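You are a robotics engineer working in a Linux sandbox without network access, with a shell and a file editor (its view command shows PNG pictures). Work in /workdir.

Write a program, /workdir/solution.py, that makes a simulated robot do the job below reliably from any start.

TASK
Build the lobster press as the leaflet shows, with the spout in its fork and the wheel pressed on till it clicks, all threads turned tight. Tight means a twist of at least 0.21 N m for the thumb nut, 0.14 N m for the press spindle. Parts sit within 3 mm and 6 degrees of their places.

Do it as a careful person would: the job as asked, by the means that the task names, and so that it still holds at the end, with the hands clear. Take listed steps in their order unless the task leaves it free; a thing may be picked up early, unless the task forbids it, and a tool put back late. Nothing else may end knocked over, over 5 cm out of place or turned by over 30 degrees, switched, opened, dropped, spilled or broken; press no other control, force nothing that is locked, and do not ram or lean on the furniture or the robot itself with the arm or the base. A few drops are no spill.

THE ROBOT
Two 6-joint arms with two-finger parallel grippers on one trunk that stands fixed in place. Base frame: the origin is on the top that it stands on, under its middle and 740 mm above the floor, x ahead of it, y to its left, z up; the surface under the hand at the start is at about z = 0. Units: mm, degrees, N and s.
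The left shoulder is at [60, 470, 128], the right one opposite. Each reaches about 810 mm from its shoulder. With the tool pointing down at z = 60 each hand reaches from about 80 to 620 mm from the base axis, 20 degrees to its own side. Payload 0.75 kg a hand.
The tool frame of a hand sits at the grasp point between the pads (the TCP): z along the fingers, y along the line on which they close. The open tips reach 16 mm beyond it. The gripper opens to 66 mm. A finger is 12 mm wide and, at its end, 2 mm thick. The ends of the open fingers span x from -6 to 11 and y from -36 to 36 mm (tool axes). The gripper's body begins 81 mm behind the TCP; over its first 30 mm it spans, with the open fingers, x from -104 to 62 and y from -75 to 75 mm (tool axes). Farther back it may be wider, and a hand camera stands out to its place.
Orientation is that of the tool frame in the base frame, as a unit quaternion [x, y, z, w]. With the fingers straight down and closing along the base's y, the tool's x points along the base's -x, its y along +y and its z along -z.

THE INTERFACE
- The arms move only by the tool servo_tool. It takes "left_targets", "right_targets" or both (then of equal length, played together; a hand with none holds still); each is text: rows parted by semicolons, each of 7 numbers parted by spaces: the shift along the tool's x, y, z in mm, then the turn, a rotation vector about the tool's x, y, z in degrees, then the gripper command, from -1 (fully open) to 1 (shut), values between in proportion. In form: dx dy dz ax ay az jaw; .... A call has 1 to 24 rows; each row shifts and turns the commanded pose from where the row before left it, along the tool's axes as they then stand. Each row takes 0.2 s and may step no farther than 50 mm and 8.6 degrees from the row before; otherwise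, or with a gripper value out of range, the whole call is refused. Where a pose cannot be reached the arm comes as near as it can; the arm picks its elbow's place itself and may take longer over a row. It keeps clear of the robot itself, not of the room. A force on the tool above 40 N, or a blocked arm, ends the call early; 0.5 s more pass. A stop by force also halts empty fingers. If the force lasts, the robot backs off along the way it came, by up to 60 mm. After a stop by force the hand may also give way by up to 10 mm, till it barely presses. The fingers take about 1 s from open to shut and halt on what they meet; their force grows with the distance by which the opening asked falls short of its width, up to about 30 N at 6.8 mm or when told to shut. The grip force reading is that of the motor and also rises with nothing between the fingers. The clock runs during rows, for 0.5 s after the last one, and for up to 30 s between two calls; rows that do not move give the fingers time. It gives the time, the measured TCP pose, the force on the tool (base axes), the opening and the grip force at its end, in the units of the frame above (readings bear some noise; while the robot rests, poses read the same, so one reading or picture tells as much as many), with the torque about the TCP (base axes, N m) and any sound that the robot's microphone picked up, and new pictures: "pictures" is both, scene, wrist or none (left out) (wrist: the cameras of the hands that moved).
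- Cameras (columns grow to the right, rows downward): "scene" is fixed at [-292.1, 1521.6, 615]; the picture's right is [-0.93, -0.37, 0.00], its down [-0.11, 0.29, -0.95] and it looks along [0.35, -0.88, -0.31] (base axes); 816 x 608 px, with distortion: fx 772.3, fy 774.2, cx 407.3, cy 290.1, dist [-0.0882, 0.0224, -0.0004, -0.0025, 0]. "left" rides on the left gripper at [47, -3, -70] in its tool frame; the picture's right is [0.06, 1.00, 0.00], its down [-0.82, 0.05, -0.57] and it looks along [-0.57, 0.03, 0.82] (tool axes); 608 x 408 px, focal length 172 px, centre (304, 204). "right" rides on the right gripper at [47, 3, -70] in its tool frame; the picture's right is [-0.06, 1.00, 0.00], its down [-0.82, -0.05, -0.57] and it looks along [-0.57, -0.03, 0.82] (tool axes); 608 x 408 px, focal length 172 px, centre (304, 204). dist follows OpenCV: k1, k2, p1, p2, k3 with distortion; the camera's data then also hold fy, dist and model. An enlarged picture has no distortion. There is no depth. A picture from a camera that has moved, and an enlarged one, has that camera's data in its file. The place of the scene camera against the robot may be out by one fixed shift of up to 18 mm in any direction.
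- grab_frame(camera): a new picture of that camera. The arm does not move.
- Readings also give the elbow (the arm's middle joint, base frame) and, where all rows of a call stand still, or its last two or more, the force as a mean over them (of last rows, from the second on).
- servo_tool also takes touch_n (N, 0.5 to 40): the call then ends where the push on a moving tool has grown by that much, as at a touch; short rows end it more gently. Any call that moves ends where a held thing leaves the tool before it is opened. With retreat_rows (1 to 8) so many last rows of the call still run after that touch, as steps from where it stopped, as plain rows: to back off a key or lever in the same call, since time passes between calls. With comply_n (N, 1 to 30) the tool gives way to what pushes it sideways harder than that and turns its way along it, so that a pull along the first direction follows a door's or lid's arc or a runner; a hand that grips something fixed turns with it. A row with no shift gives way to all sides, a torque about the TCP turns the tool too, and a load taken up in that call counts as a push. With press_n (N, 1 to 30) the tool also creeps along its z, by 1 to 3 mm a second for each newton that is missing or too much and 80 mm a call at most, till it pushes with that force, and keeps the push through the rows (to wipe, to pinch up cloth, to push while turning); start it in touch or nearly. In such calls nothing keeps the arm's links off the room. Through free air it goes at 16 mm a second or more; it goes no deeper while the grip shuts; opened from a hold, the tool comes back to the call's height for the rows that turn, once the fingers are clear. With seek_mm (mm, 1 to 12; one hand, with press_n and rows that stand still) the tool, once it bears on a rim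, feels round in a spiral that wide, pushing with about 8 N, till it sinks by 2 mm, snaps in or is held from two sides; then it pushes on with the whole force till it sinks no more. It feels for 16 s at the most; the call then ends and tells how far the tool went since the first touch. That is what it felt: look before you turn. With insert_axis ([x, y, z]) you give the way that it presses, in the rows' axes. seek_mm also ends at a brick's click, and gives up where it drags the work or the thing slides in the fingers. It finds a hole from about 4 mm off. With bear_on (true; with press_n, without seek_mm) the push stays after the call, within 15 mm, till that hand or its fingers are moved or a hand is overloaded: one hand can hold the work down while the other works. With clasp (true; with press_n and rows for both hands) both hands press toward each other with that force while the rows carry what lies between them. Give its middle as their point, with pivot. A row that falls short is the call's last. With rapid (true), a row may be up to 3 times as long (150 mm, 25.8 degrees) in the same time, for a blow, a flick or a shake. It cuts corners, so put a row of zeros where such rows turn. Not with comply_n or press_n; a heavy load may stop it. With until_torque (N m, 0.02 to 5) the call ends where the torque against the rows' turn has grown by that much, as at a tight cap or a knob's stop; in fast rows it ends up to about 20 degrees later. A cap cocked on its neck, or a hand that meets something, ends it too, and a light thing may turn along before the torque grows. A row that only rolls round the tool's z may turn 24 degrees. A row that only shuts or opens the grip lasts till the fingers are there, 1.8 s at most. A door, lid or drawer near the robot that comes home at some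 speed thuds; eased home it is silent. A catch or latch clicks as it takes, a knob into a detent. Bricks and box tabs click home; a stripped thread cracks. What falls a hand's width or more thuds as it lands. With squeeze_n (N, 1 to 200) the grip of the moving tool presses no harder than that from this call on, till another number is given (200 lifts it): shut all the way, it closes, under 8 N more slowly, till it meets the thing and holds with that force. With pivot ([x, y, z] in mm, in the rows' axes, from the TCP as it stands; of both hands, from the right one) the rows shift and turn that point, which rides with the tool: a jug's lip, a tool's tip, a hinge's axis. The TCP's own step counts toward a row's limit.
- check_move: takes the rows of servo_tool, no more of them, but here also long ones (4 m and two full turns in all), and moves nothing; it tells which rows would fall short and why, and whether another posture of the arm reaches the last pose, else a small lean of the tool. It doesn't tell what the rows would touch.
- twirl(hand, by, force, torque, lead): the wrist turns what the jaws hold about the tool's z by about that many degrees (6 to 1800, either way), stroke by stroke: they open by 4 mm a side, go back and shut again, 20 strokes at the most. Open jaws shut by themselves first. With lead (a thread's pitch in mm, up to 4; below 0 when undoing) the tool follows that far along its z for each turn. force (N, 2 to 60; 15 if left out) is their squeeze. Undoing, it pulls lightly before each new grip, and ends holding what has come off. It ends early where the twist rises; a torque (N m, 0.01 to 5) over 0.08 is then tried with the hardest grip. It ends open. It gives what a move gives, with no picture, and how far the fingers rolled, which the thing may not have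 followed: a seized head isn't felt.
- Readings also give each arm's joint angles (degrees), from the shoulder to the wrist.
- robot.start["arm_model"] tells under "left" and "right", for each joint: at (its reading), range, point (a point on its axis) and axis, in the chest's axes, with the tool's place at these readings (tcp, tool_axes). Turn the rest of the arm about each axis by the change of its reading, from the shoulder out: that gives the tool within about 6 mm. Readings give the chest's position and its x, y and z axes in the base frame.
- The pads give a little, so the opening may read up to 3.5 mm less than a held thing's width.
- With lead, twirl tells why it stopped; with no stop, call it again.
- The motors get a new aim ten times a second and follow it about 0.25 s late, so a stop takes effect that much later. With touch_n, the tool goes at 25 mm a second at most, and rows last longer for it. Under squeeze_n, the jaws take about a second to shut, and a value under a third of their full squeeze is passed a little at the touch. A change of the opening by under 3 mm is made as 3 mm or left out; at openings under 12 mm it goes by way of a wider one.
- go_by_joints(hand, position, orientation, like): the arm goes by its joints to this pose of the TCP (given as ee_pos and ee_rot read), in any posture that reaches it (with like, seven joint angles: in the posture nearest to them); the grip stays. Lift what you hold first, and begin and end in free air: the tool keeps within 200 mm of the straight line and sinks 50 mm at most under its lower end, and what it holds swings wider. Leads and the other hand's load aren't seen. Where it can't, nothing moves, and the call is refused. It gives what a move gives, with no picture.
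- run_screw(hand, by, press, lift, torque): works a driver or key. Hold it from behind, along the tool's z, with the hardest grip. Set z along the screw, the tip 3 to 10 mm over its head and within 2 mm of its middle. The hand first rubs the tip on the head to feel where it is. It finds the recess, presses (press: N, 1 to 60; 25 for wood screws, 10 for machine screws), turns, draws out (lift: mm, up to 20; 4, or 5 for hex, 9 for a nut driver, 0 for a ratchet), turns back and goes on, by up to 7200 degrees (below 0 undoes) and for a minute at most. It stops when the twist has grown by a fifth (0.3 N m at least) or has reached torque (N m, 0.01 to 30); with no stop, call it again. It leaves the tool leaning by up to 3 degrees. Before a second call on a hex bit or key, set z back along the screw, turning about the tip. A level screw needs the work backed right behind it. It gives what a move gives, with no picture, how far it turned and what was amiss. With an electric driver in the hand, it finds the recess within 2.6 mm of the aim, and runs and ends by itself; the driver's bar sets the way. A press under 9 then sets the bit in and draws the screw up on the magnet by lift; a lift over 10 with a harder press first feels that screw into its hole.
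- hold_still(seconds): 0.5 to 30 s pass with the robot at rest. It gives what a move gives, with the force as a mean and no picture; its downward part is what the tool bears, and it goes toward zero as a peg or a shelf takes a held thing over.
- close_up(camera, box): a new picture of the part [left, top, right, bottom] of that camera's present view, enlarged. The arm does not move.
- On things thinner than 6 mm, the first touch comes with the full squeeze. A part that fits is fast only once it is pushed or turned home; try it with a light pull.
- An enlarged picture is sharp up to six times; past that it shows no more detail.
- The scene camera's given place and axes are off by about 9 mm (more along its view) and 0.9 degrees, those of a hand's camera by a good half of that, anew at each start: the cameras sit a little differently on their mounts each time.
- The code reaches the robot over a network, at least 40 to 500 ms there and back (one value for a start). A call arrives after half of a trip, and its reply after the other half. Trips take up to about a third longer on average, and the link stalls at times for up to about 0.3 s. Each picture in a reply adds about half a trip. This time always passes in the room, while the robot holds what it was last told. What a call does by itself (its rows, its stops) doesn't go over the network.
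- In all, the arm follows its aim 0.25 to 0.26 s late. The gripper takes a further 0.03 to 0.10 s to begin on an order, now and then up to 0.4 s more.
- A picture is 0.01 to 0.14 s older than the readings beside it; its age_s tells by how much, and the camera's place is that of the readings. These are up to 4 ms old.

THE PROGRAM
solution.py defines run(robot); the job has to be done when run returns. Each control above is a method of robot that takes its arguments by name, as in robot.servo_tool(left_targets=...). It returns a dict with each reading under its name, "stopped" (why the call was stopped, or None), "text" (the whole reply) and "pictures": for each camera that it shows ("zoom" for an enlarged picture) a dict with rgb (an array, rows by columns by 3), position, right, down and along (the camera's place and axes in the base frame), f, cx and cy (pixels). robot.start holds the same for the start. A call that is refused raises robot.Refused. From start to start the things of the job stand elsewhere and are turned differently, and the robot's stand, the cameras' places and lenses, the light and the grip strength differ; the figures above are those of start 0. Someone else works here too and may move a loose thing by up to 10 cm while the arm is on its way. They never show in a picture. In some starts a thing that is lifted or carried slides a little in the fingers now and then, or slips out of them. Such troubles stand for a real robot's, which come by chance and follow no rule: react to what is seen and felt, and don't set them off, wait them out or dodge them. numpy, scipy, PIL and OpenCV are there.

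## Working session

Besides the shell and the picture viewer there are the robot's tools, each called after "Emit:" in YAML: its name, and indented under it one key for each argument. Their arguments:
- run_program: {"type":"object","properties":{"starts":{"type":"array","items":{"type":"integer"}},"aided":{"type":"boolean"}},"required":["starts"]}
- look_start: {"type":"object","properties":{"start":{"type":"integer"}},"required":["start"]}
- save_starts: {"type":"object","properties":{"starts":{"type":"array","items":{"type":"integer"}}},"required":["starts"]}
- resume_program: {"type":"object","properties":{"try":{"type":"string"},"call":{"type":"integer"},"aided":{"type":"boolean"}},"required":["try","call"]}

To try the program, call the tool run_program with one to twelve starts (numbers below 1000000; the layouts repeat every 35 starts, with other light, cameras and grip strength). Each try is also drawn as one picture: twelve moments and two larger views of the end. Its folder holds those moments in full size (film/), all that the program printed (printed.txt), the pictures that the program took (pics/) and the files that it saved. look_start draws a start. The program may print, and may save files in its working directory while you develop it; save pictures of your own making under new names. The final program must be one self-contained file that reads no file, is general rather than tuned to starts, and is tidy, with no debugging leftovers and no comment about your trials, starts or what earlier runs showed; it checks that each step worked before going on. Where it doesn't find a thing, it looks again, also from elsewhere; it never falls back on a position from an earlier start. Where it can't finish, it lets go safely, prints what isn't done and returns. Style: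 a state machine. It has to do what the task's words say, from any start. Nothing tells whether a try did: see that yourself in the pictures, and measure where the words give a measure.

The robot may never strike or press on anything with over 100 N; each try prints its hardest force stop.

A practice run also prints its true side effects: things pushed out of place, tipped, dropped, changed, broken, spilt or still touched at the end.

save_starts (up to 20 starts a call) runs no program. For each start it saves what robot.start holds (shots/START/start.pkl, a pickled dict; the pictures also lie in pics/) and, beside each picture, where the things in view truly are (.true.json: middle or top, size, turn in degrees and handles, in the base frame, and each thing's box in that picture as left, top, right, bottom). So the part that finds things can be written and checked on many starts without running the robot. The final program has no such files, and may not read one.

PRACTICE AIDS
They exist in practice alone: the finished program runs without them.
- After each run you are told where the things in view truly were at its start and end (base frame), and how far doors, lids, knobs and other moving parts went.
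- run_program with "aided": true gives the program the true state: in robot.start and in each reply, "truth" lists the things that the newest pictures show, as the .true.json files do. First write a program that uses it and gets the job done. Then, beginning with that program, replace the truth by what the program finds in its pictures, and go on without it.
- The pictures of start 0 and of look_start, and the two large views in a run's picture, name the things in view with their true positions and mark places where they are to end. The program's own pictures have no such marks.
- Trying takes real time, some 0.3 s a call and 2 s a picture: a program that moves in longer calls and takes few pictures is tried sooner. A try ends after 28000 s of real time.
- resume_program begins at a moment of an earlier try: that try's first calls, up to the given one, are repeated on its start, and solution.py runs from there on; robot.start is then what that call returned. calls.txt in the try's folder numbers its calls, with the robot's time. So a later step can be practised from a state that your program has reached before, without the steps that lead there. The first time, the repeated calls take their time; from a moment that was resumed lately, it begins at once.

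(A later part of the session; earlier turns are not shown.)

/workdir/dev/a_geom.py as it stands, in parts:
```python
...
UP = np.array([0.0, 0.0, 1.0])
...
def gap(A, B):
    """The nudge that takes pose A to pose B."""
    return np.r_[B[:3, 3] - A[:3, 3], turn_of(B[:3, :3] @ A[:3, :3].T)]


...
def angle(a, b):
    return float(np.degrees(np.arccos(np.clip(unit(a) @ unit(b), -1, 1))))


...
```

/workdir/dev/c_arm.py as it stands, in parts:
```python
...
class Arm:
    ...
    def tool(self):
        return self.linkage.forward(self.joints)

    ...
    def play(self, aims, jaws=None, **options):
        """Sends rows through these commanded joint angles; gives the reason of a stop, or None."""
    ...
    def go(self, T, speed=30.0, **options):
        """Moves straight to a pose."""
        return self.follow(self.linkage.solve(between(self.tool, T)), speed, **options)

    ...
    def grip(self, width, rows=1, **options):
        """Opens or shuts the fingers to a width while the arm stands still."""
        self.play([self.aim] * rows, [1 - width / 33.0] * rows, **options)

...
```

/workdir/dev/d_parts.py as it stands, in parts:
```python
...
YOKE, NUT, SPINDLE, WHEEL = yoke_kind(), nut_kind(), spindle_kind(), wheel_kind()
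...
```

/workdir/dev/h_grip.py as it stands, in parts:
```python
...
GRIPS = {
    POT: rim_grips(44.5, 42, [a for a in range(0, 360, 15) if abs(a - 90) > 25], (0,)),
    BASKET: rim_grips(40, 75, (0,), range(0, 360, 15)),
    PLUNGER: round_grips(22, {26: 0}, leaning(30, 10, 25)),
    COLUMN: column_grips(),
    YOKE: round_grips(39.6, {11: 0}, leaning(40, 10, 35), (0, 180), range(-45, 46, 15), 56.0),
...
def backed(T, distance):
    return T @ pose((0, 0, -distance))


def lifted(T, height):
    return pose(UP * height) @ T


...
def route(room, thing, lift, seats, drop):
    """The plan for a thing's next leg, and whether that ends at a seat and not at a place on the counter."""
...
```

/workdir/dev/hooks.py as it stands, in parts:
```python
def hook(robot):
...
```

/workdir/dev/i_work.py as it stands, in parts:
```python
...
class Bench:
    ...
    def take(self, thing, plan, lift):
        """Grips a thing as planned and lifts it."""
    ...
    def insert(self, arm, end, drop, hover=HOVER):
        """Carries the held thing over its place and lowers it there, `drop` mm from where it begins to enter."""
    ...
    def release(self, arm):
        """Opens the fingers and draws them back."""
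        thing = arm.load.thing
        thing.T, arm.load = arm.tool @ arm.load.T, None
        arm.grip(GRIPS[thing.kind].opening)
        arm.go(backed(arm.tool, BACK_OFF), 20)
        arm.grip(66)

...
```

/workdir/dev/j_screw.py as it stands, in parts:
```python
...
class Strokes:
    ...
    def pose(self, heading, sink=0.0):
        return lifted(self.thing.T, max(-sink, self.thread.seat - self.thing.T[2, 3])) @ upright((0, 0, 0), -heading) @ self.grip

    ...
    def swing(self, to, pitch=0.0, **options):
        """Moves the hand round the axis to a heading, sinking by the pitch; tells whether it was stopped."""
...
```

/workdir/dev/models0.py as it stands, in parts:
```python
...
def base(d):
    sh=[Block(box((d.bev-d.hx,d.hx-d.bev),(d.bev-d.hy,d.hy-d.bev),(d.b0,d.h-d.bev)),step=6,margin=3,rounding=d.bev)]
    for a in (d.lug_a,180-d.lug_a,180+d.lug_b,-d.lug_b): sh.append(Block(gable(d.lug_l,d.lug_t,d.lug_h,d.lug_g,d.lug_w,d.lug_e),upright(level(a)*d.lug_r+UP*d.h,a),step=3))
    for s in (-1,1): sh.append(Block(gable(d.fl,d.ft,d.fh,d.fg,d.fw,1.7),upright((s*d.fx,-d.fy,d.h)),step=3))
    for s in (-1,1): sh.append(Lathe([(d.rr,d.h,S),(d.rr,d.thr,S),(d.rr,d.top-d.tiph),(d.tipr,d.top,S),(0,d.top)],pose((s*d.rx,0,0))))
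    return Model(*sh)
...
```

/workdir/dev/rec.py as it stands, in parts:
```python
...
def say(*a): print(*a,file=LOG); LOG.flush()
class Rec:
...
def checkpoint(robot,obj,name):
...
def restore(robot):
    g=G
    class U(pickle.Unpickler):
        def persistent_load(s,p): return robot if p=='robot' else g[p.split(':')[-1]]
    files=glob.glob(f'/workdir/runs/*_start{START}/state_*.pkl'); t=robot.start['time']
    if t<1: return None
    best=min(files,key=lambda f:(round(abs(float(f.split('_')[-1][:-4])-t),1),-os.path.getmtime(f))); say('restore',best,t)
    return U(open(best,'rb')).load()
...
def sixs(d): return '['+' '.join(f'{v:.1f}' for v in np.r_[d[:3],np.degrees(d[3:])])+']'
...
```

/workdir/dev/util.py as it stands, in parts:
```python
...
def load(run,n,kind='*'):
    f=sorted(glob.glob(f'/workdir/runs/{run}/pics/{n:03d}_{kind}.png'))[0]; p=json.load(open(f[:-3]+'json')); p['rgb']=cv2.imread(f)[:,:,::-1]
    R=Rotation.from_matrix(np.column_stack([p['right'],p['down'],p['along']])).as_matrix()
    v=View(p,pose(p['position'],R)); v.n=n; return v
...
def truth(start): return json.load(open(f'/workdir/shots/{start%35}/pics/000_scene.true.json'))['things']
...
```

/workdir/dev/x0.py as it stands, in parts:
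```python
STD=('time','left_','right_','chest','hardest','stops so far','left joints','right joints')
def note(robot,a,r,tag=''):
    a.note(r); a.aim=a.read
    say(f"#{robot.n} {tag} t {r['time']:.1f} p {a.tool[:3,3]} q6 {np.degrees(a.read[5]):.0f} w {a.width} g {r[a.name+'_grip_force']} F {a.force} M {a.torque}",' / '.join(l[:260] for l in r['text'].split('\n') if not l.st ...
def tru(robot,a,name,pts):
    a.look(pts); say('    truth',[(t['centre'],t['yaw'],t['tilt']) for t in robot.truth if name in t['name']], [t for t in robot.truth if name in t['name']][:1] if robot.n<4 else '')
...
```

```bash
cd /workdir; for f in rec hooks truthroom x0 e5 e7 e11 e12 e13 util mk; do echo "#### $f"; cat dev/$f.py; done; cat dev/b.sh dev/cp.sh
```

```text
#### rec
import pickle, time, sys, traceback
np.set_printoptions(precision=2, suppress=True, linewidth=200)
LOG=open('dev.txt','w') if __name__!='x' else None
def say(*a): print(*a,file=LOG); LOG.flush()
class Rec:
    def __init__(s,robot):
        s.tag=''; s.r=robot; s.start=robot.start; s.Refused=robot.Refused; s.n=0; s.t=0; s.f=open('log.pkl','wb'); s.put('start',{},robot.start)
    def put(s,n,k,r):
        d={k:v for k,v in r.items() if k!='pictures'}; s.t=r.get('time',s.t)
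        d['pictures']={c:{a:(b if a!='rgb' else cv2.imencode('.png',np.asarray(b))[1].tobytes()) for a,b in p.items()} for c,p in r.get('pictures',{}).items()}; d['real']=time.time(); d['tag']=s.tag
        pickle.dump((n,k,d),s.f); s.f.flush()
        if r.get('truth'): s.truth=r['truth']
        if r.get('stopped'): say('   #',s.n,'STOP',r['stopped'][:150])
    def __getattr__(s,n):
        if n.startswith('_') or n=='truth': raise AttributeError(n)
        def f(**k):
            r=getattr(s.r,n)(**k); s.n+=1; s.put(n,k,r); return r
        return f
import os, glob
START=int(os.getcwd().split('start')[-1]) if 'start' in os.getcwd() else int(sys.argv[1]) if len(sys.argv)>1 and sys.argv[1].isdigit() else 0
def _ids():
    return {id(v):k for k,v in globals().items() if isinstance(v,(Kind,Grips))}
def checkpoint(robot,obj,name):
    ids=_ids()
    class P(pickle.Pickler):
        def persistent_id(s,o):
            if o is robot: return 'robot'
            if isinstance(o,type) and o.__name__ in CLASSES: return 'class:'+o.__name__
            return ids.get(id(o))
        def reducer_override(s,o):
            if type(o).__name__ in CLASSES and not isinstance(o,type) and id(o) not in ids:
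                d={k:v for k,v in o.__dict__.items() if k not in ('reply','maps')}
                return (object.__new__,(type(o),),d)
            return NotImplemented
    with open(f'state_{robot.t:.2f}.pkl','wb') as f: P(f).dump(obj)
    say(f'== CHECKPOINT {name} call {robot.n} t {robot.t:.1f}')
def restore(robot):
    g=G
    class U(pickle.Unpickler):
        def persistent_load(s,p): return robot if p=='robot' else g[p.split(':')[-1]]
    files=glob.glob(f'/workdir/runs/*_start{START}/state_*.pkl'); t=robot.start['time']
    if t<1: return None
    best=min(files,key=lambda f:(round(abs(float(f.split('_')[-1][:-4])-t),1),-os.path.getmtime(f))); say('restore',best,t)
    return U(open(best,'rb')).load()
G=globals()
CLASSES={k for k,v in list(G.items()) if isinstance(v,type) and v.__module__==Arm.__module__}
def sixs(d): return '['+' '.join(f'{v:.1f}' for v in np.r_[d[:3],np.degrees(d[3:])])+']'
def trace(cls,name,after=None):
    f=getattr(cls,name)
    def g(*a,**k):
        try: r=f(*a,**k)
        except Trouble as e: say('  !',name,e); raise
        if after: after(r,*a,**k)
        return r
    setattr(cls,name,g)
def wrapfn(name,after):
    f=G[name]
    def g(*a,**k):
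        r=f(*a,**k); after(r,*a,**k); return r
    G[name]=g
LAST={}
def overlay(view,model,T,others,name):
    im=view.rgb[:,:,::-1].copy(); _,_,px,nr=view.outline(model,T,others)
    for p in px: cv2.circle(im,(int(p[0]*16),int(p[1]*16)),14,(0,255,0),-1,cv2.LINE_AA,4)
    cv2.putText(im,name,(3,16),0,0.55,(0,255,255),2); os.makedirs('fit',exist_ok=True); cv2.imwrite(f'fit/{name.split()[0]}.jpg',im)
#### hooks
def hook(robot):
    def srch(fit,view,model,poses,shifts,step,prior,others=(),keep=3):
        LAST['fit']=fit; name=sys._getframe(2).f_code.co_name
        if name!='add':
            overlay(view,model,fit.T,others,f'{robot.n:03d} {name} {fit.share:.2f}/{fit.count}')
            with open('fits.pkl','ab') as f: pickle.dump(dict(n=robot.n,name=name,T=fit.T,camera=view.camera,tool=view.tool,width=view.arm.width,kind=next((k.name for k in GRIPS if k.model is model),'group')),f)
    wrapfn('search',srch)
    wrapfn('grade',lambda g,*a:LAST.update(grade=g))
    def tr(th):
        c=[t for t in getattr(robot,'truth',[]) if isinstance(t,dict) and NAME.get(t['name']) is th.kind]
        if not c: return ''
        t=min(c,key=lambda t:np.linalg.norm(th.middle-t['centre'])); return f"true-est {np.array(t['centre'])-th.middle} tilt {t['tilt']} (est {angle(th.T[:3,2],UP):.1f})"
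    fs=lambda:f"share {LAST['fit'].share:.2f}/{LAST['fit'].count}"
    trace(Bench,'recheck',lambda r,b,a,th:say(f'  #{robot.n} recheck',th.kind.name,r,fs(),f"grade {LAST['grade']:.2f}",tr(th)))
    def insp(r,b,a):
        h=a.load; old=LAST.get('hold'); LAST['hold']=h.T
        say(f'  #{robot.n} inspect w {a.width:.1f} F {a.force}',fs(),'moved',sixs(gap(old,h.T)),'pinch',apply(h.T,apply(inverse(old),PINCH))-PINCH,tr(h.thing))
    f=Bench.inspect
    def g(b,a): LAST['hold']=a.load.T; return f(b,a)
    Bench.inspect=g; trace(Bench,'inspect',insp)
    trace(Bench,'sight',lambda r,b,a,p:say(f'  #{robot.n} sight',fs(),sixs(np.r_[apply(r,p.mean(0))-p.mean(0),turn_of(r[:3,:3])])))
    trace(Bench,'lower',lambda r,b,a,goal,*x,**k:say(f'  #{robot.n} lower left {r:.1f}',sixs(gap(goal,a.tool)),'F',a.force,'w',a.width))
    trace(Arm,'settle',lambda r,a,T,*x,**k:say(f'  #{robot.n} settle',sixs(gap(T,a.tool)),'F',a.force))
    LAST['tr']=tr
def calibrate(robot,b):
    L,R=b.arms; room=b.room; cal=Calibration(b.arms,b.base)
    guard=Thing(Kind('g',[],[cuboid((130,600),(-400,450),(0,184)),cuboid((590,700),(-400,450),(0,270))]),np.eye(4)); room.things.append(guard)
    for a in b.arms:
        cal.find_mount(a,a.view(robot.start['pictures'][a.name])); a.go(shifted(a.tool,UP*max(0,270-a.tool[2,3])))
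    for a in b.arms:
        b.use(a)
        for i,(d,yaw,lean,roll) in enumerate([(400,0,20,0),(330,55,32,-45),(330,-55,32,45),(350,0,50,0),(310,0,12,150),(310,0,20,-100)]):
            p=b.base.T[:3,3]+UP*40; T=room.vantage(a,p,d,yaw,lean,roll)
            if T is None: say('no vantage',a.name,i); continue
            room.travel(a,T); robot.tag='cal'; first=not cal.views
            v=a.look(p+np.array(box((-190,190),(-190,190),(0,))) if first else b.base.skin)
            if not cal.add(v,150 if first else 44,range(0,180,6) if first else range(-8,9,4)): say('cal view failed',a.name,i)
    cal.polish(); room.things.remove(guard); room.things.append(b.base); robot.tag=''
    for a in b.arms: say(a.name,np.degrees(a.offsets),gap(a.told_mount,a.mount)*[1,1,1,57,57,57])
#### truthroom
NAME={'lobster press leaflet':LEAFLET,'pot tray':TRAY,'peg drainer':DRAINER,'juice pot':POT,'shell basket':BASKET,'plunger':PLUNGER,'hand wheel':WHEEL,'column':COLUMN,'yoke':YOKE,'press spindle':SPINDLE,'thumb nut':NUT,'press base':BASE}
def true_things(start):
    import json
    out=[]
    for t in json.load(open(f'/workdir/shots/{start%35}/pics/000_scene.true.json'))['things']:
        k=NAME.get(t['name'])
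        if k is None: continue
        R=about(UP,t['yaw']); c=np.array(t['centre'])
        if k is SPINDLE and t['tilt']>45: R=SPIN.get(start%35,1)
        if k is SPINDLE and t['tilt']>45: R=about(UP,t['yaw']+90*R)@about((0,1,0),t['tilt'])
        T=pose(c-R@k.middle,R)
        if k in (BASE,TRAY,DRAINER,LEAFLET): T[:3,3]=[*c[:2],0]
        out.append(Thing(k,T))
    return out
SPIN={}
#### x0
STD=('time','left_','right_','chest','hardest','stops so far','left joints','right joints')
def note(robot,a,r,tag=''):
    a.note(r); a.aim=a.read
    say(f"#{robot.n} {tag} t {r['time']:.1f} p {a.tool[:3,3]} q6 {np.degrees(a.read[5]):.0f} w {a.width} g {r[a.name+'_grip_force']} F {a.force} M {a.torque}",' / '.join(l[:260] for l in r['text'].split('\n') if not l.startswith(STD)))
def tru(robot,a,name,pts):
    a.look(pts); say('    truth',[(t['centre'],t['yaw'],t['tilt']) for t in robot.truth if name in t['name']], [t for t in robot.truth if name in t['name']][:1] if robot.n<4 else '')
def snap(b):
    Z={POT:22,BASKET:26,PLUNGER:90,COLUMN:22,YOKE:157,NUT:171}
    for t in b.built[1:]:
        if t.kind not in Z: continue
        L=inverse(b.base.T)@t.T; t.T=b.base.T@upright((85*np.sign(L[0,3])*(t.kind in (NUT,COLUMN)),0,Z[t.kind]),0)
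#### e5
def run(robot):
    robot=Rec(robot); arms=[Arm(robot,n) for n in ('left','right')]; L,R=arms; room=Room(arms)
    base=Thing(BASE,upright((300,70,0))); cal=Calibration(arms,base)
    guard=Thing(Kind('g',[],[cuboid((130,600),(-400,450),(0,184)),cuboid((590,700),(-400,450),(0,270))]),np.eye(4)); room.things.append(guard)
    for a in arms:
        cal.find_mount(a,a.view(robot.start['pictures'][a.name])); a.go(shifted(a.tool,UP*max(0,270-a.tool[2,3])))
    rest={a:pose((330,s*470,280),facing(0)) for a,s in zip(arms,(1,-1))}
    room.travel(R,rest[R])
    for a in arms:
        for i,(d,yaw,lean,roll) in enumerate([(400,0,20,0),(330,55,32,-45),(330,-55,32,45),(350,0,50,0),(310,0,12,150),(310,0,20,-100)]):
            p=base.T[:3,3]+UP*40; T=room.vantage(a,p,d,yaw,lean,roll)
            if T is None: say('no vantage',a.name,i); continue
            room.travel(a,T); e=gap(a.tool,T); robot.tag='cal'
            first=not cal.views
            v=a.look(p+np.array(box((-190,190),(-190,190),(0,))) if first else base.skin)
            t=time.time(); ok=cal.add(v,150 if first else 44,range(0,180,6) if first else range(-8,9,4))
            say(a.name,i,'t',robot.t,'err',e[:3],ok,getattr(v,'share',0),np.degrees(a.offsets),base.T[:3,3],heading(base.T[:3,0]),time.time()-t)
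        robot.tag='survey'
        y=310 if a is L else -200
        for x,lean in (((290,0),(430,10)) if a is L else ((260,0),(400,5),(540,25))):
            p=np.array([x,y,10.]); o=heading(p-a.linkage.shoulder)
            room.travel(a,room.vantage(a,p,350,-o,lean,0)); a.look(p+np.array(box((-90,90),(-190,190),(0,))))
        robot.tag='side'
        for dy in (-70,70):
            p=np.array([370,y+dy,10.]); o=heading(p-a.linkage.shoulder)
            room.travel(a,room.vantage(a,p,350,-o+(-90 if a is L else 90),8,0)); a.look(p+np.array(box((-190,190),(-90,90),(0,))))
        robot.tag='leaflet'
        p=np.array([580,150 if a is L else -50,70.]); o=heading(p-a.linkage.shoulder)
        room.travel(a,room.vantage(a,p,400,-o*.5,40,0)); a.look()
        room.travel(a,rest[a])
    robot.tag='scene'; robot.close_up(camera='scene',box=[150,130,550,430])
    cal.polish()
    for a in arms: say(a.name,np.degrees(a.offsets),gap(a.told_mount,a.mount)*[1,1,1,57,57,57])
    for v in cal.views: say(v.arm.name,v.share,gap(base.T,v.camera@v.base)*[1,1,1,57,57,57])
    pickle.dump(dict(base=base.T,**{a.name:(a.offsets,a.mount) for a in arms}),open('cal.pkl','wb'))
    print(base.T[:3,3],heading(base.T[:3,0]))
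#### e7
STEPS=[(POT,(0,0,22),12,40),(BASKET,(0,0,26),58,30),(PLUNGER,(0,0,90),20,25),(COLUMN,(85,0,22),162,50),(COLUMN,(-85,0,22),162,50),(YOKE,(0,0,157),27,30),(NUT,(85,0,171),13,25)]
def run(robot):
    robot=Rec(robot); hook(robot); st=restore(robot)
    if st is None:
        b=Bench(robot); calibrate(robot,b); first=0
        for t in true_things(START):
            if t.kind is not BASE: b.room.things.append(t)
    else: b,first=st
    L,R=b.arms
    for i,(k,p,drop,lift) in list(enumerate(STEPS))[first:]:
      T=[t for t in b.room.things if t.kind is k and t not in b.built]
      for leg in range(2):
        checkpoint(robot,(b,i),k.name); robot.tag=k.name
        seat=b.base.T@pose(p)
        if k is NUT: seat=min([b.base.T@pose((x,0,171)) for x in (85,-85)],key=lambda S:min(np.linalg.norm(S[:3,3]-a.linkage.shoulder) for a in b.arms))
        c,pl,home,t=min([(*route(b.room,t,lift,[seat],drop),t) for t in T],key=lambda o:o[0]); T=[t]
        if leg: pl=plans(b.room,t,t.T,lift,[seat],drop)[0]; home=True; c=pl.cost
        z=(pl.end@pl.grip)[:3,:3]; say(f"{k.name} {pl.arm.name} {c:.1f} lean {angle(z[:,2],-UP)*-np.sign(z[2,0]-1e-6):.0f}",home)
        a=pl.arm
        b.take(t,pl,lift)
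        if k is NUT and home: checkpoint(robot,(b,a,pl.end),'held')
        if home: b.insert(a,pl.end,drop,15 if k is COLUMN else 40)
        else: b.put_down(a,pl.end)
        if k is NUT and home: a.look(t.skin+(pl.end-t.T)[:3,3]); checkpoint(robot,(b,a,pl.end),'touch'); return
        b.release(a)
        v=a.look(t.skin); fit=search(v,k.model,[t.T],lattice(6,1.5),1.5,belief(4,2,4,3),b.screens(t)); t.T=fit.T
        say(f'  #{robot.n} placed {fit.share:.2f}',sixs(gap(pl.end,t.T)),LAST['tr'](t))
        if home: b.built.append(t); break
#### e11
def screw(robot,b,t,a=None):
    if a is not None:
        th=THREADS[t.kind]; say("in hand z",(a.tool@a.load.T)[2,3]); t.T=upright((*(a.tool@a.load.T)[:2,3],th.seat+th.travel)); g=inverse(t.T)@a.tool; span=arcs(b.room,a,t,g)[0]
        s=Strokes(a,t,g,0,span); s.at=0; say('first stroke',span)
        if span>8: s.swing(span,s.thread.pitch,until_torque=.13); say('  twist',s.twist,a.force)
        a.load=None; a.grip(GRIPS[t.kind].opening); s.swing(span/2); a.go(backed(a.tool,35),20)
    s=Strokes.best(b.room,t); a=s.arm; say('strokes',a.name,s.first,s.last,'lean',angle(s.grip[:3,2],-UP))
    b.use(a); b.room.travel(a,backed(s.pose(s.at),45)); a.grip(GRIPS[t.kind].opening); a.settle(backed(s.pose(s.at),45),2); a.go(s.pose(s.at),touch_n=14)
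    tru(robot,a,t.kind.name,t.skin)
    s.tighten()
    a.grip(GRIPS[t.kind].opening); s.swing((s.first+s.last)/2); a.go(backed(a.tool,45),20); a.grip(66)
    tru(robot,a,t.kind.name,t.skin)
def run(robot):
    robot=Rec(robot); hook(robot); b,a,end=restore(robot); t=a.load.thing; snap(b)
    a.note(robot.hold_still(seconds=.5)); a.aim=a.read
    screw(robot,b,t,a); b.built.append(t); checkpoint(robot,(b,7),'nut2')
    t=[t for t in b.room.things if t.kind is NUT and t not in b.built][0]
    seat=max([b.base.T@pose((x,0,179)) for x in (85,-85)],key=lambda S:np.linalg.norm(S[:3,3]-end[:3,3]))
    for leg in range(2):
        c,pl,home=route(b.room,t,25,[seat],5)
        if leg: pl=plans(b.room,t,t.T,25,[seat],5)[0]; home=True
        a=pl.arm; z=(pl.end@pl.grip)[:3,:3]; say(f"nut {pl.arm.name} {c:.1f} lean {angle(z[:,2],-UP)*-np.sign(z[2,0]-1e-6):.0f}",home)
        b.take(t,pl,25)
        if home: break
        b.put_down(a,pl.end); b.release(a)
    left=b.insert(a,pl.end,5,40)
    if left>2: b.seek(a); say('sought',(a.tool@a.load.T)[:3,3]-pl.end[:3,3])
    checkpoint(robot,(b,a,pl.end),'on2')
    screw(robot,b,t,a); b.built.append(t); checkpoint(robot,(b,8),'spindle')
#### e12
exec(open('/workdir/dev/e11.py').read().split('def run')[0])
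def locate(robot,b,t,tilts):
    a=min(b.arms,key=lambda a:np.linalg.norm(t.middle-a.linkage.shoulder)); b.use(a); V=[]
    for yaw,lean in ((-40,15),(40,15)):
        b.room.travel(a,b.room.vantage(a,t.middle,230,yaw,lean)); V.append(a.look(t.middle+np.array(box((-70,70),(-70,70),(0,)))))
    g,T=hunt(V,t.kind,tilts,(t.middle[:2]-40,t.middle[:2]+40),b.screens(t),belief(8,4,8,4)); t.T=T; say('locate',g,LAST['tr'](t))
def run(robot):
    robot=Rec(robot); hook(robot); st=restore(robot); b=st[0]; snap(b)
    t=[t for t in b.room.things if t.kind is SPINDLE][0]
    if len(st)==2 and st[1]==8:
        locate(robot,b,t,[90,98]); seat=b.base.T@pose((0,0,142))
        for leg in range(2):
            c,pl,home=route(b.room,t,30,[seat],37)
            if leg: pl=plans(b.room,t,t.T,25,[seat],37)[0]; home=True
            a=pl.arm; z=(pl.end@pl.grip)[:3,:3]; say(f"spindle {pl.arm.name} {c:.1f} lean {angle(z[:,2],-UP)*-np.sign(z[2,0]-1e-6):.0f} take lean {angle((t.T@pl.grip)[:3,2],-UP):.0f}",home)
            b.take(t,pl,30)
            if home: break
            b.put_down(a,pl.end); b.release(a)
        checkpoint(robot,(b,a,pl.end),'held')
        left=b.insert(a,pl.end,37,20)
        if left>20: b.seek(a); say('sought',(a.tool@a.load.T)[:3,3]-pl.end[:3,3]); b.lower(a,pl.end@inverse(a.load.T))
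        tru(robot,a,'spindle',(a.tool@a.load.T)[:3,3]+SPINDLE.skin)
        checkpoint(robot,(b,a,pl.end),'in')
#### e13
def run(robot):
    robot=Rec(robot); hook(robot); b,a,end=restore(robot); t=a.load.thing
    b.release(a); t.T=upright((*t.T[:2,3],144)); tru(robot,a,'spindle',t.skin)
    s=Strokes.best(b.room,t); a=s.arm; say('strokes',a.name,s.first,s.last,'lean',angle(s.grip[:3,2],-UP))
    b.use(a); b.room.travel(a,backed(s.pose(s.at),45)); a.grip(GRIPS[t.kind].opening); a.settle(backed(s.pose(s.at),45),2); a.go(s.pose(s.at),touch_n=14)
    tru(robot,a,t.kind.name,t.skin)
    f=Strokes.regrip
    def g(s): f(s); tru(robot,a,'spindle',t.skin)
    Strokes.regrip=g
    s.tighten(); tru(robot,a,'spindle',t.skin); checkpoint(robot,(b,s),'tight')
    for k in range(14):
        if s.at>s.last-6: s.regrip()
        s.swing(s.at+3,4); say(f'   more {s.turned:.0f} {s.twist:.2f} w {a.width}',[l for l in a.reply['text'].split('\n') if 'heard' in l])
    tru(robot,a,'spindle',t.skin)
#### util
import json, glob, pickle, sys, os
sys.path.insert(0,'/workdir/dev')
from a_geom import *
np.set_printoptions(precision=2, suppress=True, linewidth=200)
def load(run,n,kind='*'):
    f=sorted(glob.glob(f'/workdir/runs/{run}/pics/{n:03d}_{kind}.png'))[0]; p=json.load(open(f[:-3]+'json')); p['rgb']=cv2.imread(f)[:,:,::-1]
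    R=Rotation.from_matrix(np.column_stack([p['right'],p['down'],p['along']])).as_matrix()
    v=View(p,pose(p['position'],R)); v.n=n; return v
def draw(v,items,sc=1.0,img=None,col=(0,255,0),r=0.8):
    im=cv2.resize(v.rgb[:,:,::-1],None,fx=sc,fy=sc,interpolation=cv2.INTER_CUBIC).copy() if img is None else img
    for m,T in items:
        _,_,px,nr=v.outline(m,T,items)
        for p,n in zip(px,nr):
            t=np.array([-n[1],n[0]])*1.2; a=((p+.5)*sc-.5+t)*16; b=((p+.5)*sc-.5-t)*16
            cv2.line(im,tuple(int(x) for x in a),tuple(int(x) for x in b),col,1,cv2.LINE_AA,4)
    return im
def grid(ims,cols,out):
    h=max(i.shape[0] for i in ims); w=max(i.shape[1] for i in ims)
    ims=[np.pad(i,((0,h-i.shape[0]),(0,w-i.shape[1]),(0,0))) for i in ims]
    while len(ims)%cols: ims.append(ims[0]*0)
    cv2.imwrite(out,np.vstack([np.hstack(ims[k:k+cols]) for k in range(0,len(ims),cols)]))
def label(im,t): cv2.putText(im,str(t),(3,16),0,0.55,(0,255,255),2); return im
def truth(start): return json.load(open(f'/workdir/shots/{start%35}/pics/000_scene.true.json'))['things']
from c_arm import *
CAM=pickle.load(open('/workdir/dev/cam.pkl','rb'))
def mount(v,h,w=66.):
    keep=v.camera; v.camera=CAM[h]; m=finger_edges(w); g=np.arange(-18,18.1,2.); sh=np.array([(a,b,c) for a in g for b in g for c in g])
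    T=pose(sh[sweep(v,m,np.eye(4),sh,2).argmax()])
    f=refine([v],m,T,belief(6,.5),expected=np.eye(4)); v.camera=keep
    return inverse(f.T)@CAM[h],f
def runviews(run):
    """hand views with nominal camera, tool reading, true mount"""
    log=pickle.load(open(f'/workdir/runs/{run}/log.pkl','rb')); M={h:mount(load(run,0,h),h)[0] for h in CAM}
    files=[os.path.basename(f) for f in sorted(glob.glob(f'/workdir/runs/{run}/pics/*.png'))]; files=[f for f in files if not f.startswith('000')]
    out=[]; last=log[0][2]; i=0
    for n,k,r in log[1:]:
        if 'left_ee_pos' in r: last=r
        if r['pictures']:
            f=files[i]; i+=1; h=k.get('camera')
            if h in CAM:
                v=load(run,int(f[:3])); v.h=h; v.tag=r['tag']; v.r=last; v.w=last[h+'_gripper_width']
                v.tool=pose(last[h+'_ee_pos'],v.camera[:3,:3]@CAM[h][:3,:3].T); v.mount=M[h]; v.camera=v.tool@M[h]; v.screens=[(finger_screen(v.w),v.tool)]; out.append(v)
    return out
def locate(v,m,T,reach=40,prior=None,others=()):
    x,y=v.camera[:3,0],v.camera[:3,1]
    best=None
    for yaw in (-4,0,4):
        T1=nudged(T,np.r_[0,0,0,0,0,np.radians(yaw)]); sh=lattice(reach,3,x,y); s=sweep(v,m,T1,sh,3,others)
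        if best is None or s.max()>best[0]: best=s.max(),nudged(T1,np.r_[sh[s.argmax()],0,0,0])
    return refine([v],m,best[1],belief(15,4) if prior is None else prior,others,spreads=(10,7,5,3,2,1.5,1.2))
def readlog(run):
    out=[]
    with open(glob.glob(f'/workdir/runs/{run}*/log.pkl')[0] if not os.path.exists(f'/workdir/runs/{run}/log.pkl') else f'/workdir/runs/{run}/log.pkl','rb') as f:
        while True:
            try: out.append(pickle.load(f))
            except EOFError: return out
def pics(log,tag=None):
    out=[]
    for i,(n,k,r) in enumerate(log):
        for c,p in r['pictures'].items():
            if tag is None or r['tag']==tag:
                p=dict(p); p['rgb']=cv2.imdecode(np.frombuffer(p['rgb'],np.uint8),1); p['call']=i; p['cam']=k.get('camera',c); p['tag']=r['tag']; out.append(p)
    return out
def survey_views(run,tags=('survey','side','leaflet')):
    log=readlog(run); start=dict(log[0][2]); cal=pickle.load(open(f'/workdir/runs/{run}/cal.pkl','rb'))
    class Rb: pass
    rb=Rb(); rb.start=start; arms={n:Arm(rb,n) for n in ('left','right')}
    for n,a in arms.items(): a.offsets,a.mount=cal[n]
    out=[]
    for p in pics(log):
        if p['tag'] in tags and p['cam'] in arms:
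            v=arms[p['cam']].view(p); v.tag=p['tag']; v.call=p['call']; out.append(v)
    return out,cal['base'],arms
def ortho(v,T,z,xr,yr,s=2):
    X,Y=np.meshgrid(np.arange(*xr,1/s),np.arange(yr[1],yr[0],-1/s)); P=apply(T,np.stack([X,Y,0*X+z],-1))
    im=v.sample(v.rgb[:,:,::-1].copy(),v.pixels(P)); im[~v.inside(v.pixels(P))]=0
    for x in range(-1000,1000,50):
        cv2.line(im,(int((x-xr[0])*s),0),(int((x-xr[0])*s),8),(0,0,255)); cv2.line(im,(0,int((yr[1]-x)*s)),(8,int((yr[1]-x)*s)),(0,0,255))
    return im
def tpose(t):
    return upright((*t['centre'][:2],0),t['yaw'])
#### mk
import sys,re
# usage: mk.py part part ... -> solution.py
out=[]
for p in sys.argv[1:]:
    t=open(f'/workdir/dev/{p}.py').read()
    t=re.sub(r'(?m)^from [a-z]_\w+ import \*\n','',t)
    out.append(t.strip('\n'))
open('/workdir/solution.py','w').write('\n\n\n'.join(out)+'\n')
#!/bin/bash
cd /workdir; python3 dev/mk.py $(ls dev/[a-z]_*.py | grep -v '/t_' | sed 's/dev\///; s/\.py//') rec truthroom hooks $@ && python3 -m pyflakes solution.py 2>/dev/null | grep -v "imported but unused\|redefinition"; python3 -c "import ast;ast.parse(open('/workdir/solution.py').read())"
#!/bin/bash
# checkpoints with absolute call numbers
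python3 - "$1" <<'P'
import sys,re
r='/workdir/runs/'+sys.argv[1]; n=len([l for l in open(r+'/calls.txt') if l[0].isdigit()])
sys.path.insert(0,'/workdir/dev'); from util import readlog
off=n-(len(readlog(sys.argv[1]))-1)
print('offset',off,[(m[1],int(m[2])+off) for m in re.finditer(r'CHECKPOINT (\S+) call (\d+)',open(r+'/dev.txt').read())])
P
```

```bash
cd /workdir; ls v | head -50; ls runs; python3 - <<'P'
import sys; sys.path.insert(0,'/workdir/dev')
from util import *
for s in (19,0,5):
    for t in truth(s):
        if 'wheel' in t['name'] or 'spindle' in t['name']: print(s,{k:v for k,v in t.items() if k not in('box',)})
P
```

```text
a.png
b.png
c.png
003_start0
004_start0
004_start1
005_start0
006_start0
007_start0
007_start11
007_start16
007_start3
007_start6
007_start9
008_start0
008_start3
009_start3
010_start0
010_start10
010_start13
010_start2
010_start21
010_start5
011_start0
012_start0
012_start10
012_start12
012_start14
012_start19
012_start2
012_start23
012_start26
012_start30
012_start31
012_start4
012_start7
013_start0
013_start19
013_start5
014_start19
015_start19
016_start19
017_start19
018_start19
019_start19
020_start19
021_start19
022_start19
023_start19
023_start21
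023_start33
023_start8
024_start8
025_start8
026_start19
027_start21
028_start19
029_start19
030_start19
031_start19
19 {'name': 'press spindle', 'centre': [396.0, -65.0, 17.0], 'size': [30.0, 30.0, 80.0], 'yaw': 74.0, 'tilt': 95, 'foot_top_z': [-2.0, 36.0]}
19 {'name': 'hand wheel', 'centre': [401.0, 278.0, 19.0], 'size': [93.0, 93.0, 30.0], 'yaw': -90.0, 'tilt': 0, 'foot_top_z': [4.0, 34.0]}
0 {'name': 'press spindle', 'centre': [418.0, -318.0, 19.0], 'size': [30.0, 30.0, 80.0], 'yaw': -100.0, 'tilt': 90, 'foot_top_z': [4.0, 34.0]}
0 {'name': 'hand wheel', 'centre': [402.0, 261.0, 19.0], 'size': [93.0, 93.0, 30.0], 'yaw': -174.0, 'tilt': 0, 'foot_top_z': [4.0, 34.0]}
5 {'name': 'press spindle', 'centre': [491.0, -242.0, 19.0], 'size': [30.0, 30.0, 80.0], 'yaw': -63.0, 'tilt': 90, 'foot_top_z': [4.0, 34.0]}
5 {'name': 'hand wheel', 'centre': [431.0, 282.0, 19.0], 'size': [93.0, 93.0, 30.0], 'yaw': -90.0, 'tilt': 0, 'foot_top_z': [4.0, 34.0]}
```

View /workdir/start0/pics/000_scene.png

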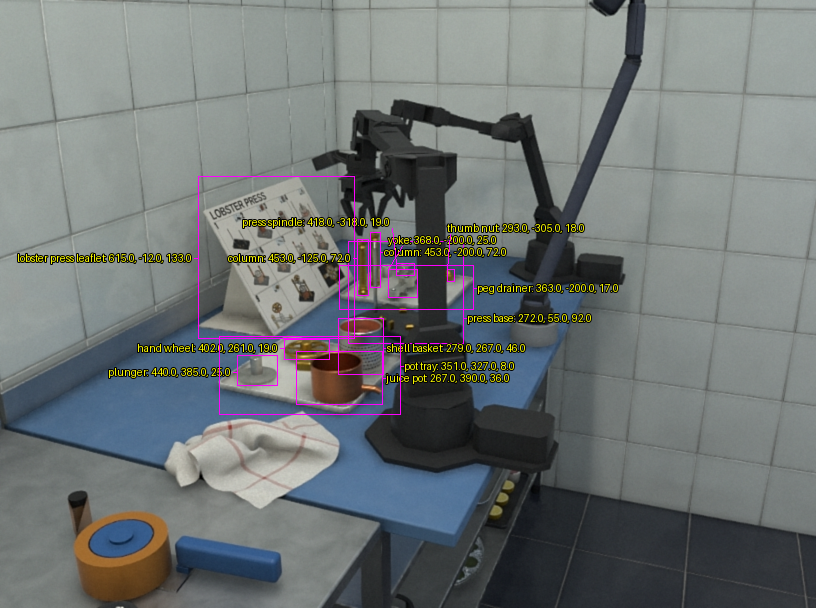

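```bash
cd /workdir; cat > dev/e14.py <<'P'
def run(robot):
    robot=Rec(robot); hook(robot); st=restore(robot)
    if len(st)==2:
        b,s=st; a=s.arm; a.note(robot.hold_still(seconds=.5)); a.aim=a.read
        a.grip(GRIPS[SPINDLE].opening); s.swing((s.first+s.last)/2); a.go(backed(a.tool,45),20); a.grip(66)
        s.thing.T=b.base.T@pose((0,0,133)); b.built.append(s.thing)
        t=[t for t in b.room.things if t.kind is WHEEL][0]; seat=b.base.T@pose((0,0,197))
        c,pl,home=route(b.room,t,30,[seat],16); a=pl.arm
        z=(pl.end@pl.grip)[:3,:3]; say(f"wheel {pl.arm.name} {c:.1f} lean {angle(z[:,2],-UP)*-np.sign(z[2,0]-1e-6):.0f}",home)
        b.take(t,pl,30); checkpoint(robot,(b,a,pl.end),'held')
        left=b.insert(a,pl.end,16,20); checkpoint(robot,(b,a,pl.end),'on')
        tru(robot,a,'wheel',(a.tool@a.load.T)[:3,3]+WHEEL.skin)
        for k in range(10):
            a.go(lifted(a.tool,-2-k*0.8),free=False); say(f'  push #{robot.n}',(a.tool@a.load.T)[:3,3]-pl.end[:3,3],a.force,a.width,[l for l in a.reply['text'].split('\n') if not l.startswith(STD)])
            if 'click' in a.reply['text']: break
        tru(robot,a,'wheel',(a.tool@a.load.T)[:3,3]+WHEEL.skin)
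        b.release(a); tru(robot,a,'wheel',t.skin)
P
dev/b.sh x0 e14
```

```text
(no output)
```

Emit:
resume_program:
  try: "031_start19"
  call: 599
  aided: true

```text
start 19: the program ran to its end; ended at 1086 s after 38 calls; force stops 0; side effects: none; picture: runs/032_start19/film.png
truly, at the start (base frame, mm): press base middle [370.0, 83.0, 92.0], turned 169.0 degrees; juice pot middle [295.0, 391.0, 35.0], turned -90.0 degrees; shell basket middle [263.0, 274.0, 46.0], turned -90.0 degrees; plunger middle [421.0, 396.0, 25.0], turned -90.0 degrees; column middle [453.0, -125.0, 72.0], turned -90.0 degrees; column middle [453.0, -200.0, 72.0], turned -90.0 degrees; yoke middle [368.0, -200.0, 25.0], turned -90.0 degrees; thumb nut middle [282.0, -190.0, 18.0], turned 0.0 degrees; thumb nut middle [299.0, -339.0, 14.0], turned 74.0 degrees; press spindle middle [396.0, -65.0, 17.0], turned 74.0 degrees; hand wheel middle [401.0, 278.0, 19.0], turned -90.0 degrees; peg drainer middle [363.0, -200.0, 17.0], turned -90.0 degrees; pot tray middle [333.0, 336.0, 8.0], turned -90.0 degrees; lobster press leaflet middle [621.0, 85.0, 133.0], turned -91.0 degrees
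truly, at the end (base frame, mm): press base middle [370.0, 83.0, 92.0], turned 169.0 degrees; juice pot middle [371.0, 84.0, 53.0], turned 170.0 degrees; shell basket middle [370.0, 80.0, 68.0], turned 64.0 degrees; plunger middle [370.0, 81.0, 111.0], turned 169.0 degrees; column middle [287.0, 99.0, 90.0], turned 34.0 degrees; column middle [454.0, 66.0, 90.0], turned 19.0 degrees; yoke middle [371.0, 83.0, 168.0], turned 169.0 degrees; thumb nut middle [287.0, 98.0, 185.0], turned -170.0 degrees; thumb nut middle [454.0, 67.0, 185.0], turned 82.0 degrees; press spindle middle [371.0, 83.0, 173.0], turned -65.0 degrees; hand wheel middle [370.0, 83.0, 214.0], turned -42.0 degrees; lobster press leaflet middle [621.0, 85.0, 133.0], turned -91.0 degrees; pot tray middle [333.0, 337.0, 8.0], turned -90.0 degrees; peg drainer middle [363.0, -200.0, 17.0], turned -90.0 degrees
```

```bash
cd /workdir; cat runs/032_*/dev.txt | cut -c1-260
```

```text
restore /workdir/runs/031_start19/state_1044.30.pkl 1044.4
wheel left 0.5 lean 10 True
  #7 recheck wheel True share 0.92/238 grade 0.69 true-est [-6.05  2.87  1.1 ] tilt 0 (est 0.3)
  #9 settle [-0.4 0.2 2.4 -0.1 0.0 0.2] F [0.5 0.3 0.9]
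  #10 settle [0.2 0.2 -0.1 0.1 -0.0 0.2] F [ 0.5 -0.9  2.4]
  #13 inspect w 23.0 F [ 0.7 -0.4 -6.4] share 0.59/167 moved [1.7 0.0 -0.8 -0.1 0.4 -0.9] pinch [ 1.56  0.01 -0.79] true-est [-6.25  3.67  0.66] tilt 0 (est 0.8)
== CHECKPOINT held call 13 t 1062.3
  #15 inspect w 23.0 F [-0.7  0.8 -1.5] share 0.59/168 moved [0.3 0.2 -0.2 -0.2 0.5 -0.2] pinch [ 0.13  0.12 -0.12] true-est [-4.1   2.5   0.37] tilt 1 (est 1.2)
  #17 settle [0.7 -0.7 -2.5 0.0 0.1 -0.0] F [ 4.5 -5.8  1.1]
  #18 sight share 0.69/574 [0.4 -0.2 -0.8 -0.4 0.1 -0.0]
  #20 settle [0.1 0.6 -0.6 -0.3 0.0 -0.4] F [-2.6  2.7 -5.4]
   # 21 STOP stopped in row 3 (left hand): the force on the tool changed by as much as was asked; the commanded pose now lies on the row's line, as far along as th
  #22 lower left 1.7 [0.2 0.2 1.7 -1.0 -0.9 0.0] F [-4.7  5.7  3.4] w 23.0
== CHECKPOINT on call 22 t 1073.5
    truth [([371.0, 83.0, 214.0], -41.0, 0)] 
  push #24 [ 1.45 -1.11  0.71] [ 1.3 -3.4  7.5] 23.0 []
  push #25 [ 1.86 -1.33  0.67] [ 1.7 -3.2  7. ] 23.0 []
  push #26 [ 2.11 -1.92  0.79] [ 2.  -3.2  7.2] 23.0 []
  push #27 [ 2.55 -2.32  0.75] [ 1.9 -2.4  6.5] 23.0 []
  push #28 [ 2.88 -2.68  0.63] [ 1.8 -1.9  7.3] 23.0 []
  push #29 [ 3.39 -3.37  0.85] [ 0.  -2.9  8.3] 23.0 []
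  push #30 [ 3.68 -3.64  0.9 ] [ 1.9 -1.2  9.2] 23.0 []
  push #31 [ 4.44 -4.39  1.25] [ 0.4 -0.2  9.2] 23.0 []
  push #32 [ 4.54 -5.08  0.99] [-2.1  2.1 10.4] 23.0 []
  push #33 [ 5.12 -5.31  1.  ] [-1.1  0.8 11.9] 23.0 []
    truth [([371.0, 82.0, 214.0], -41.0, 0)] 
    truth [([370.0, 83.0, 214.0], -42.0, 0)] 
```

```bash
cd /workdir; cat > dev/e15.py <<'P'
def run(robot):
    robot=Rec(robot); hook(robot); b,a,end=restore(robot); t=a.load.thing
    a.note(robot.hold_still(seconds=.5)); T=a.tool
    for k in range(10):
        stop=a.go(lifted(T,-2-k*1.5),free=False); say(f'  push #{robot.n}',(a.tool@a.load.T)[:3,3]-end[:3,3],sixs(gap(T,a.tool)),a.force,a.width,[l for l in a.reply['text'].split('\n') if not l.startswith(STD)])
        if 'click' in a.reply['text'] or stop: break
    tru(robot,a,'wheel',(a.tool@a.load.T)[:3,3]+WHEEL.skin)
    b.release(a); tru(robot,a,'wheel',t.skin)
P
dev/b.sh x0 e15; dev/cp.sh 032_start19
```

```text
offset 599 [('held', 612), ('on', 621)]
```

Emit:
resume_program:
  try: "032_start19"
  call: 621
  aided: true

```text
start 19: the program ran to its end; ended at 1087 s after 16 calls; force stops 0; side effects: none; picture: runs/033_start19/film.png
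truly, at the start (base frame, mm): press base middle [370.0, 83.0, 92.0], turned 169.0 degrees; juice pot middle [295.0, 391.0, 35.0], turned -90.0 degrees; shell basket middle [263.0, 274.0, 46.0], turned -90.0 degrees; plunger middle [421.0, 396.0, 25.0], turned -90.0 degrees; column middle [453.0, -125.0, 72.0], turned -90.0 degrees; column middle [453.0, -200.0, 72.0], turned -90.0 degrees; yoke middle [368.0, -200.0, 25.0], turned -90.0 degrees; thumb nut middle [282.0, -190.0, 18.0], turned 0.0 degrees; thumb nut middle [299.0, -339.0, 14.0], turned 74.0 degrees; press spindle middle [396.0, -65.0, 17.0], turned 74.0 degrees; hand wheel middle [401.0, 278.0, 19.0], turned -90.0 degrees; peg drainer middle [363.0, -200.0, 17.0], turned -90.0 degrees; pot tray middle [333.0, 336.0, 8.0], turned -90.0 degrees; lobster press leaflet middle [621.0, 85.0, 133.0], turned -91.0 degrees
truly, at the end (base frame, mm): press base middle [370.0, 83.0, 92.0], turned 169.0 degrees; juice pot middle [371.0, 84.0, 53.0], turned 170.0 degrees; shell basket middle [370.0, 80.0, 68.0], turned 64.0 degrees; plunger middle [370.0, 81.0, 111.0], turned 169.0 degrees; column middle [287.0, 99.0, 90.0], turned 34.0 degrees; column middle [454.0, 66.0, 90.0], turned 19.0 degrees; yoke middle [371.0, 83.0, 168.0], turned 169.0 degrees; thumb nut middle [287.0, 98.0, 185.0], turned -170.0 degrees; thumb nut middle [454.0, 67.0, 185.0], turned 82.0 degrees; press spindle middle [371.0, 83.0, 173.0], turned -65.0 degrees; hand wheel middle [371.0, 83.0, 214.0], turned -41.0 degrees; lobster press leaflet middle [621.0, 85.0, 133.0], turned -91.0 degrees; peg drainer middle [363.0, -200.0, 17.0], turned -90.0 degrees; pot tray middle [333.0, 337.0, 8.0], turned -90.0 degrees
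```

```bash
cd /workdir; cat runs/033_*/dev.txt | cut -c1-260
```

```text
restore /workdir/runs/032_start19/state_1073.50.pkl 1073.5
  push #2 [ 1.46 -1.13  0.75] [-0.2 0.2 -0.0 -1.0 -0.9 -0.1] [ 2.5 -3.   6.7] 23.0 []
  push #3 [ 1.54 -1.25  0.87] [-0.2 0.1 0.1 -1.1 -1.0 -0.2] [-5.4  6.7  3.6] 23.0 []
  push #4 [ 1.54 -1.25  0.87] [-0.2 0.1 0.1 -1.1 -1.0 -0.2] [-4.1  4.6  4.5] 23.0 []
  push #5 [ 1.54 -1.25  0.87] [-0.2 0.1 0.1 -1.1 -1.0 -0.2] [-3.8  4.8  7.4] 23.0 []
  push #6 [ 1.51 -1.2   0.75] [-0.2 0.2 -0.0 -1.1 -1.0 -0.1] [-3.1  2.8 12.8] 23.0 []
  push #7 [ 1.52 -1.23  0.5 ] [-0.4 0.5 -0.3 -1.6 -1.3 0.0] [-0.6  0.6 15.1] 23.0 []
  push #8 [ 1.52 -1.23  0.5 ] [-0.4 0.5 -0.3 -1.6 -1.3 0.0] [-3.1  4.  13. ] 23.0 []
  push #9 [ 1.69 -1.29  0.55] [-0.3 0.4 -0.2 -1.6 -1.4 0.0] [-3.8  3.7 14. ] 23.0 []
  push #10 [ 1.65 -1.48  0.52] [-0.5 0.4 -0.2 -1.9 -1.5 -0.0] [-3.6  3.4 16.8] 23.0 []
  push #11 [ 1.79 -1.69  0.75] [-0.4 0.3 -0.0 -2.1 -1.7 -0.0] [-3.2  3.6 16.1] 23.0 []
    truth [([371.0, 82.0, 214.0], -41.0, 0)] 
    truth [([371.0, 83.0, 214.0], -41.0, 0)] 
```

```bash
cd /workdir; cat > dev/e15.py <<'P'
def run(robot):
    robot=Rec(robot); hook(robot); b,a,end=restore(robot); t=a.load.thing
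    a.note(robot.hold_still(seconds=.5)); T=a.tool
    for k in (15,20,25,30,30):
        stop=a.play([a.aim]*8,press_n=k); a.aim=a.read; say(f'  push {k} #{robot.n} t {robot.t}',(a.tool@a.load.T)[:3,3]-end[:3,3],sixs(gap(T,a.tool)),a.force,a.width,[l for l in a.reply['text'].split('\n') if not l.startswith(STD)])
        if 'click' in a.reply['text']: break
    tru(robot,a,'wheel',(a.tool@a.load.T)[:3,3]+WHEEL.skin)
    b.release(a); tru(robot,a,'wheel',t.skin)
P
dev/b.sh x0 e15
```

```text
(no output)
```

Emit:
resume_program:
  try: "032_start19"
  call: 621
  aided: true

```text
start 19: the program ran to its end; ended at 1090 s after 11 calls; force stops 0; side effects: none; picture: runs/034_start19/film.png
truly, at the start (base frame, mm): press base middle [370.0, 83.0, 92.0], turned 169.0 degrees; juice pot middle [295.0, 391.0, 35.0], turned -90.0 degrees; shell basket middle [263.0, 274.0, 46.0], turned -90.0 degrees; plunger middle [421.0, 396.0, 25.0], turned -90.0 degrees; column middle [453.0, -125.0, 72.0], turned -90.0 degrees; column middle [453.0, -200.0, 72.0], turned -90.0 degrees; yoke middle [368.0, -200.0, 25.0], turned -90.0 degrees; thumb nut middle [282.0, -190.0, 18.0], turned 0.0 degrees; thumb nut middle [299.0, -339.0, 14.0], turned 74.0 degrees; press spindle middle [396.0, -65.0, 17.0], turned 74.0 degrees; hand wheel middle [401.0, 278.0, 19.0], turned -90.0 degrees; peg drainer middle [363.0, -200.0, 17.0], turned -90.0 degrees; pot tray middle [333.0, 336.0, 8.0], turned -90.0 degrees; lobster press leaflet middle [621.0, 85.0, 133.0], turned -91.0 degrees
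truly, at the end (base frame, mm): press base middle [370.0, 82.0, 92.0], turned 169.0 degrees; juice pot middle [371.0, 84.0, 53.0], turned 170.0 degrees; shell basket middle [370.0, 80.0, 68.0], turned 64.0 degrees; plunger middle [370.0, 81.0, 111.0], turned 169.0 degrees; column middle [287.0, 99.0, 90.0], turned 34.0 degrees; column middle [454.0, 66.0, 90.0], turned 19.0 degrees; yoke middle [371.0, 83.0, 168.0], turned 169.0 degrees; thumb nut middle [287.0, 98.0, 185.0], turned -170.0 degrees; thumb nut middle [454.0, 67.0, 185.0], turned 82.0 degrees; press spindle middle [371.0, 83.0, 173.0], turned -65.0 degrees; hand wheel middle [371.0, 83.0, 213.0], turned -41.0 degrees; lobster press leaflet middle [621.0, 85.0, 133.0], turned -91.0 degrees; pot tray middle [333.0, 337.0, 8.0], turned -90.0 degrees; peg drainer middle [363.0, -200.0, 17.0], turned -90.0 degrees
```

```bash
cd /workdir; cat runs/034_*/dev.txt | cut -c1-460
```

```text
restore /workdir/runs/032_start19/state_1073.50.pkl 1073.5
  push 15 #2 t 1076.9 [ 1.11 -0.84  0.54] [-0.2 0.0 -0.2 -0.2 -0.2 0.0] [-5.58  6.18 13.27] 23.0 []
  push 20 #3 t 1079.1 [ 1.54 -1.25  0.45] [0.0 -0.1 -0.3 -0.7 -0.6 -0.0] [-6.49  7.69 17.46] 23.0 []
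  push 25 #4 t 1081.3 [ 1.48 -0.93 -0.88] [-0.1 0.3 -1.7 -0.8 -0.7 -0.0] [-9.15 10.72 22.13] 23.0 ['heard: snap']
  push 30 #5 t 1083.5 [ 1.91 -1.18 -0.62] [0.1 0.2 -1.4 -1.1 -1.1 -0.1] [-11.54  13.54  26.82] 23.0 []
  push 30 #6 t 1085.7 [ 1.93 -1.2  -0.72] [0.1 0.2 -1.5 -1.1 -1.1 -0.1] [-12.16  14.46  27.92] 23.0 []
    truth [([371.0, 82.0, 213.0], -41.0, 1)] 
    truth [([371.0, 83.0, 213.0], -41.0, 0)] 
```

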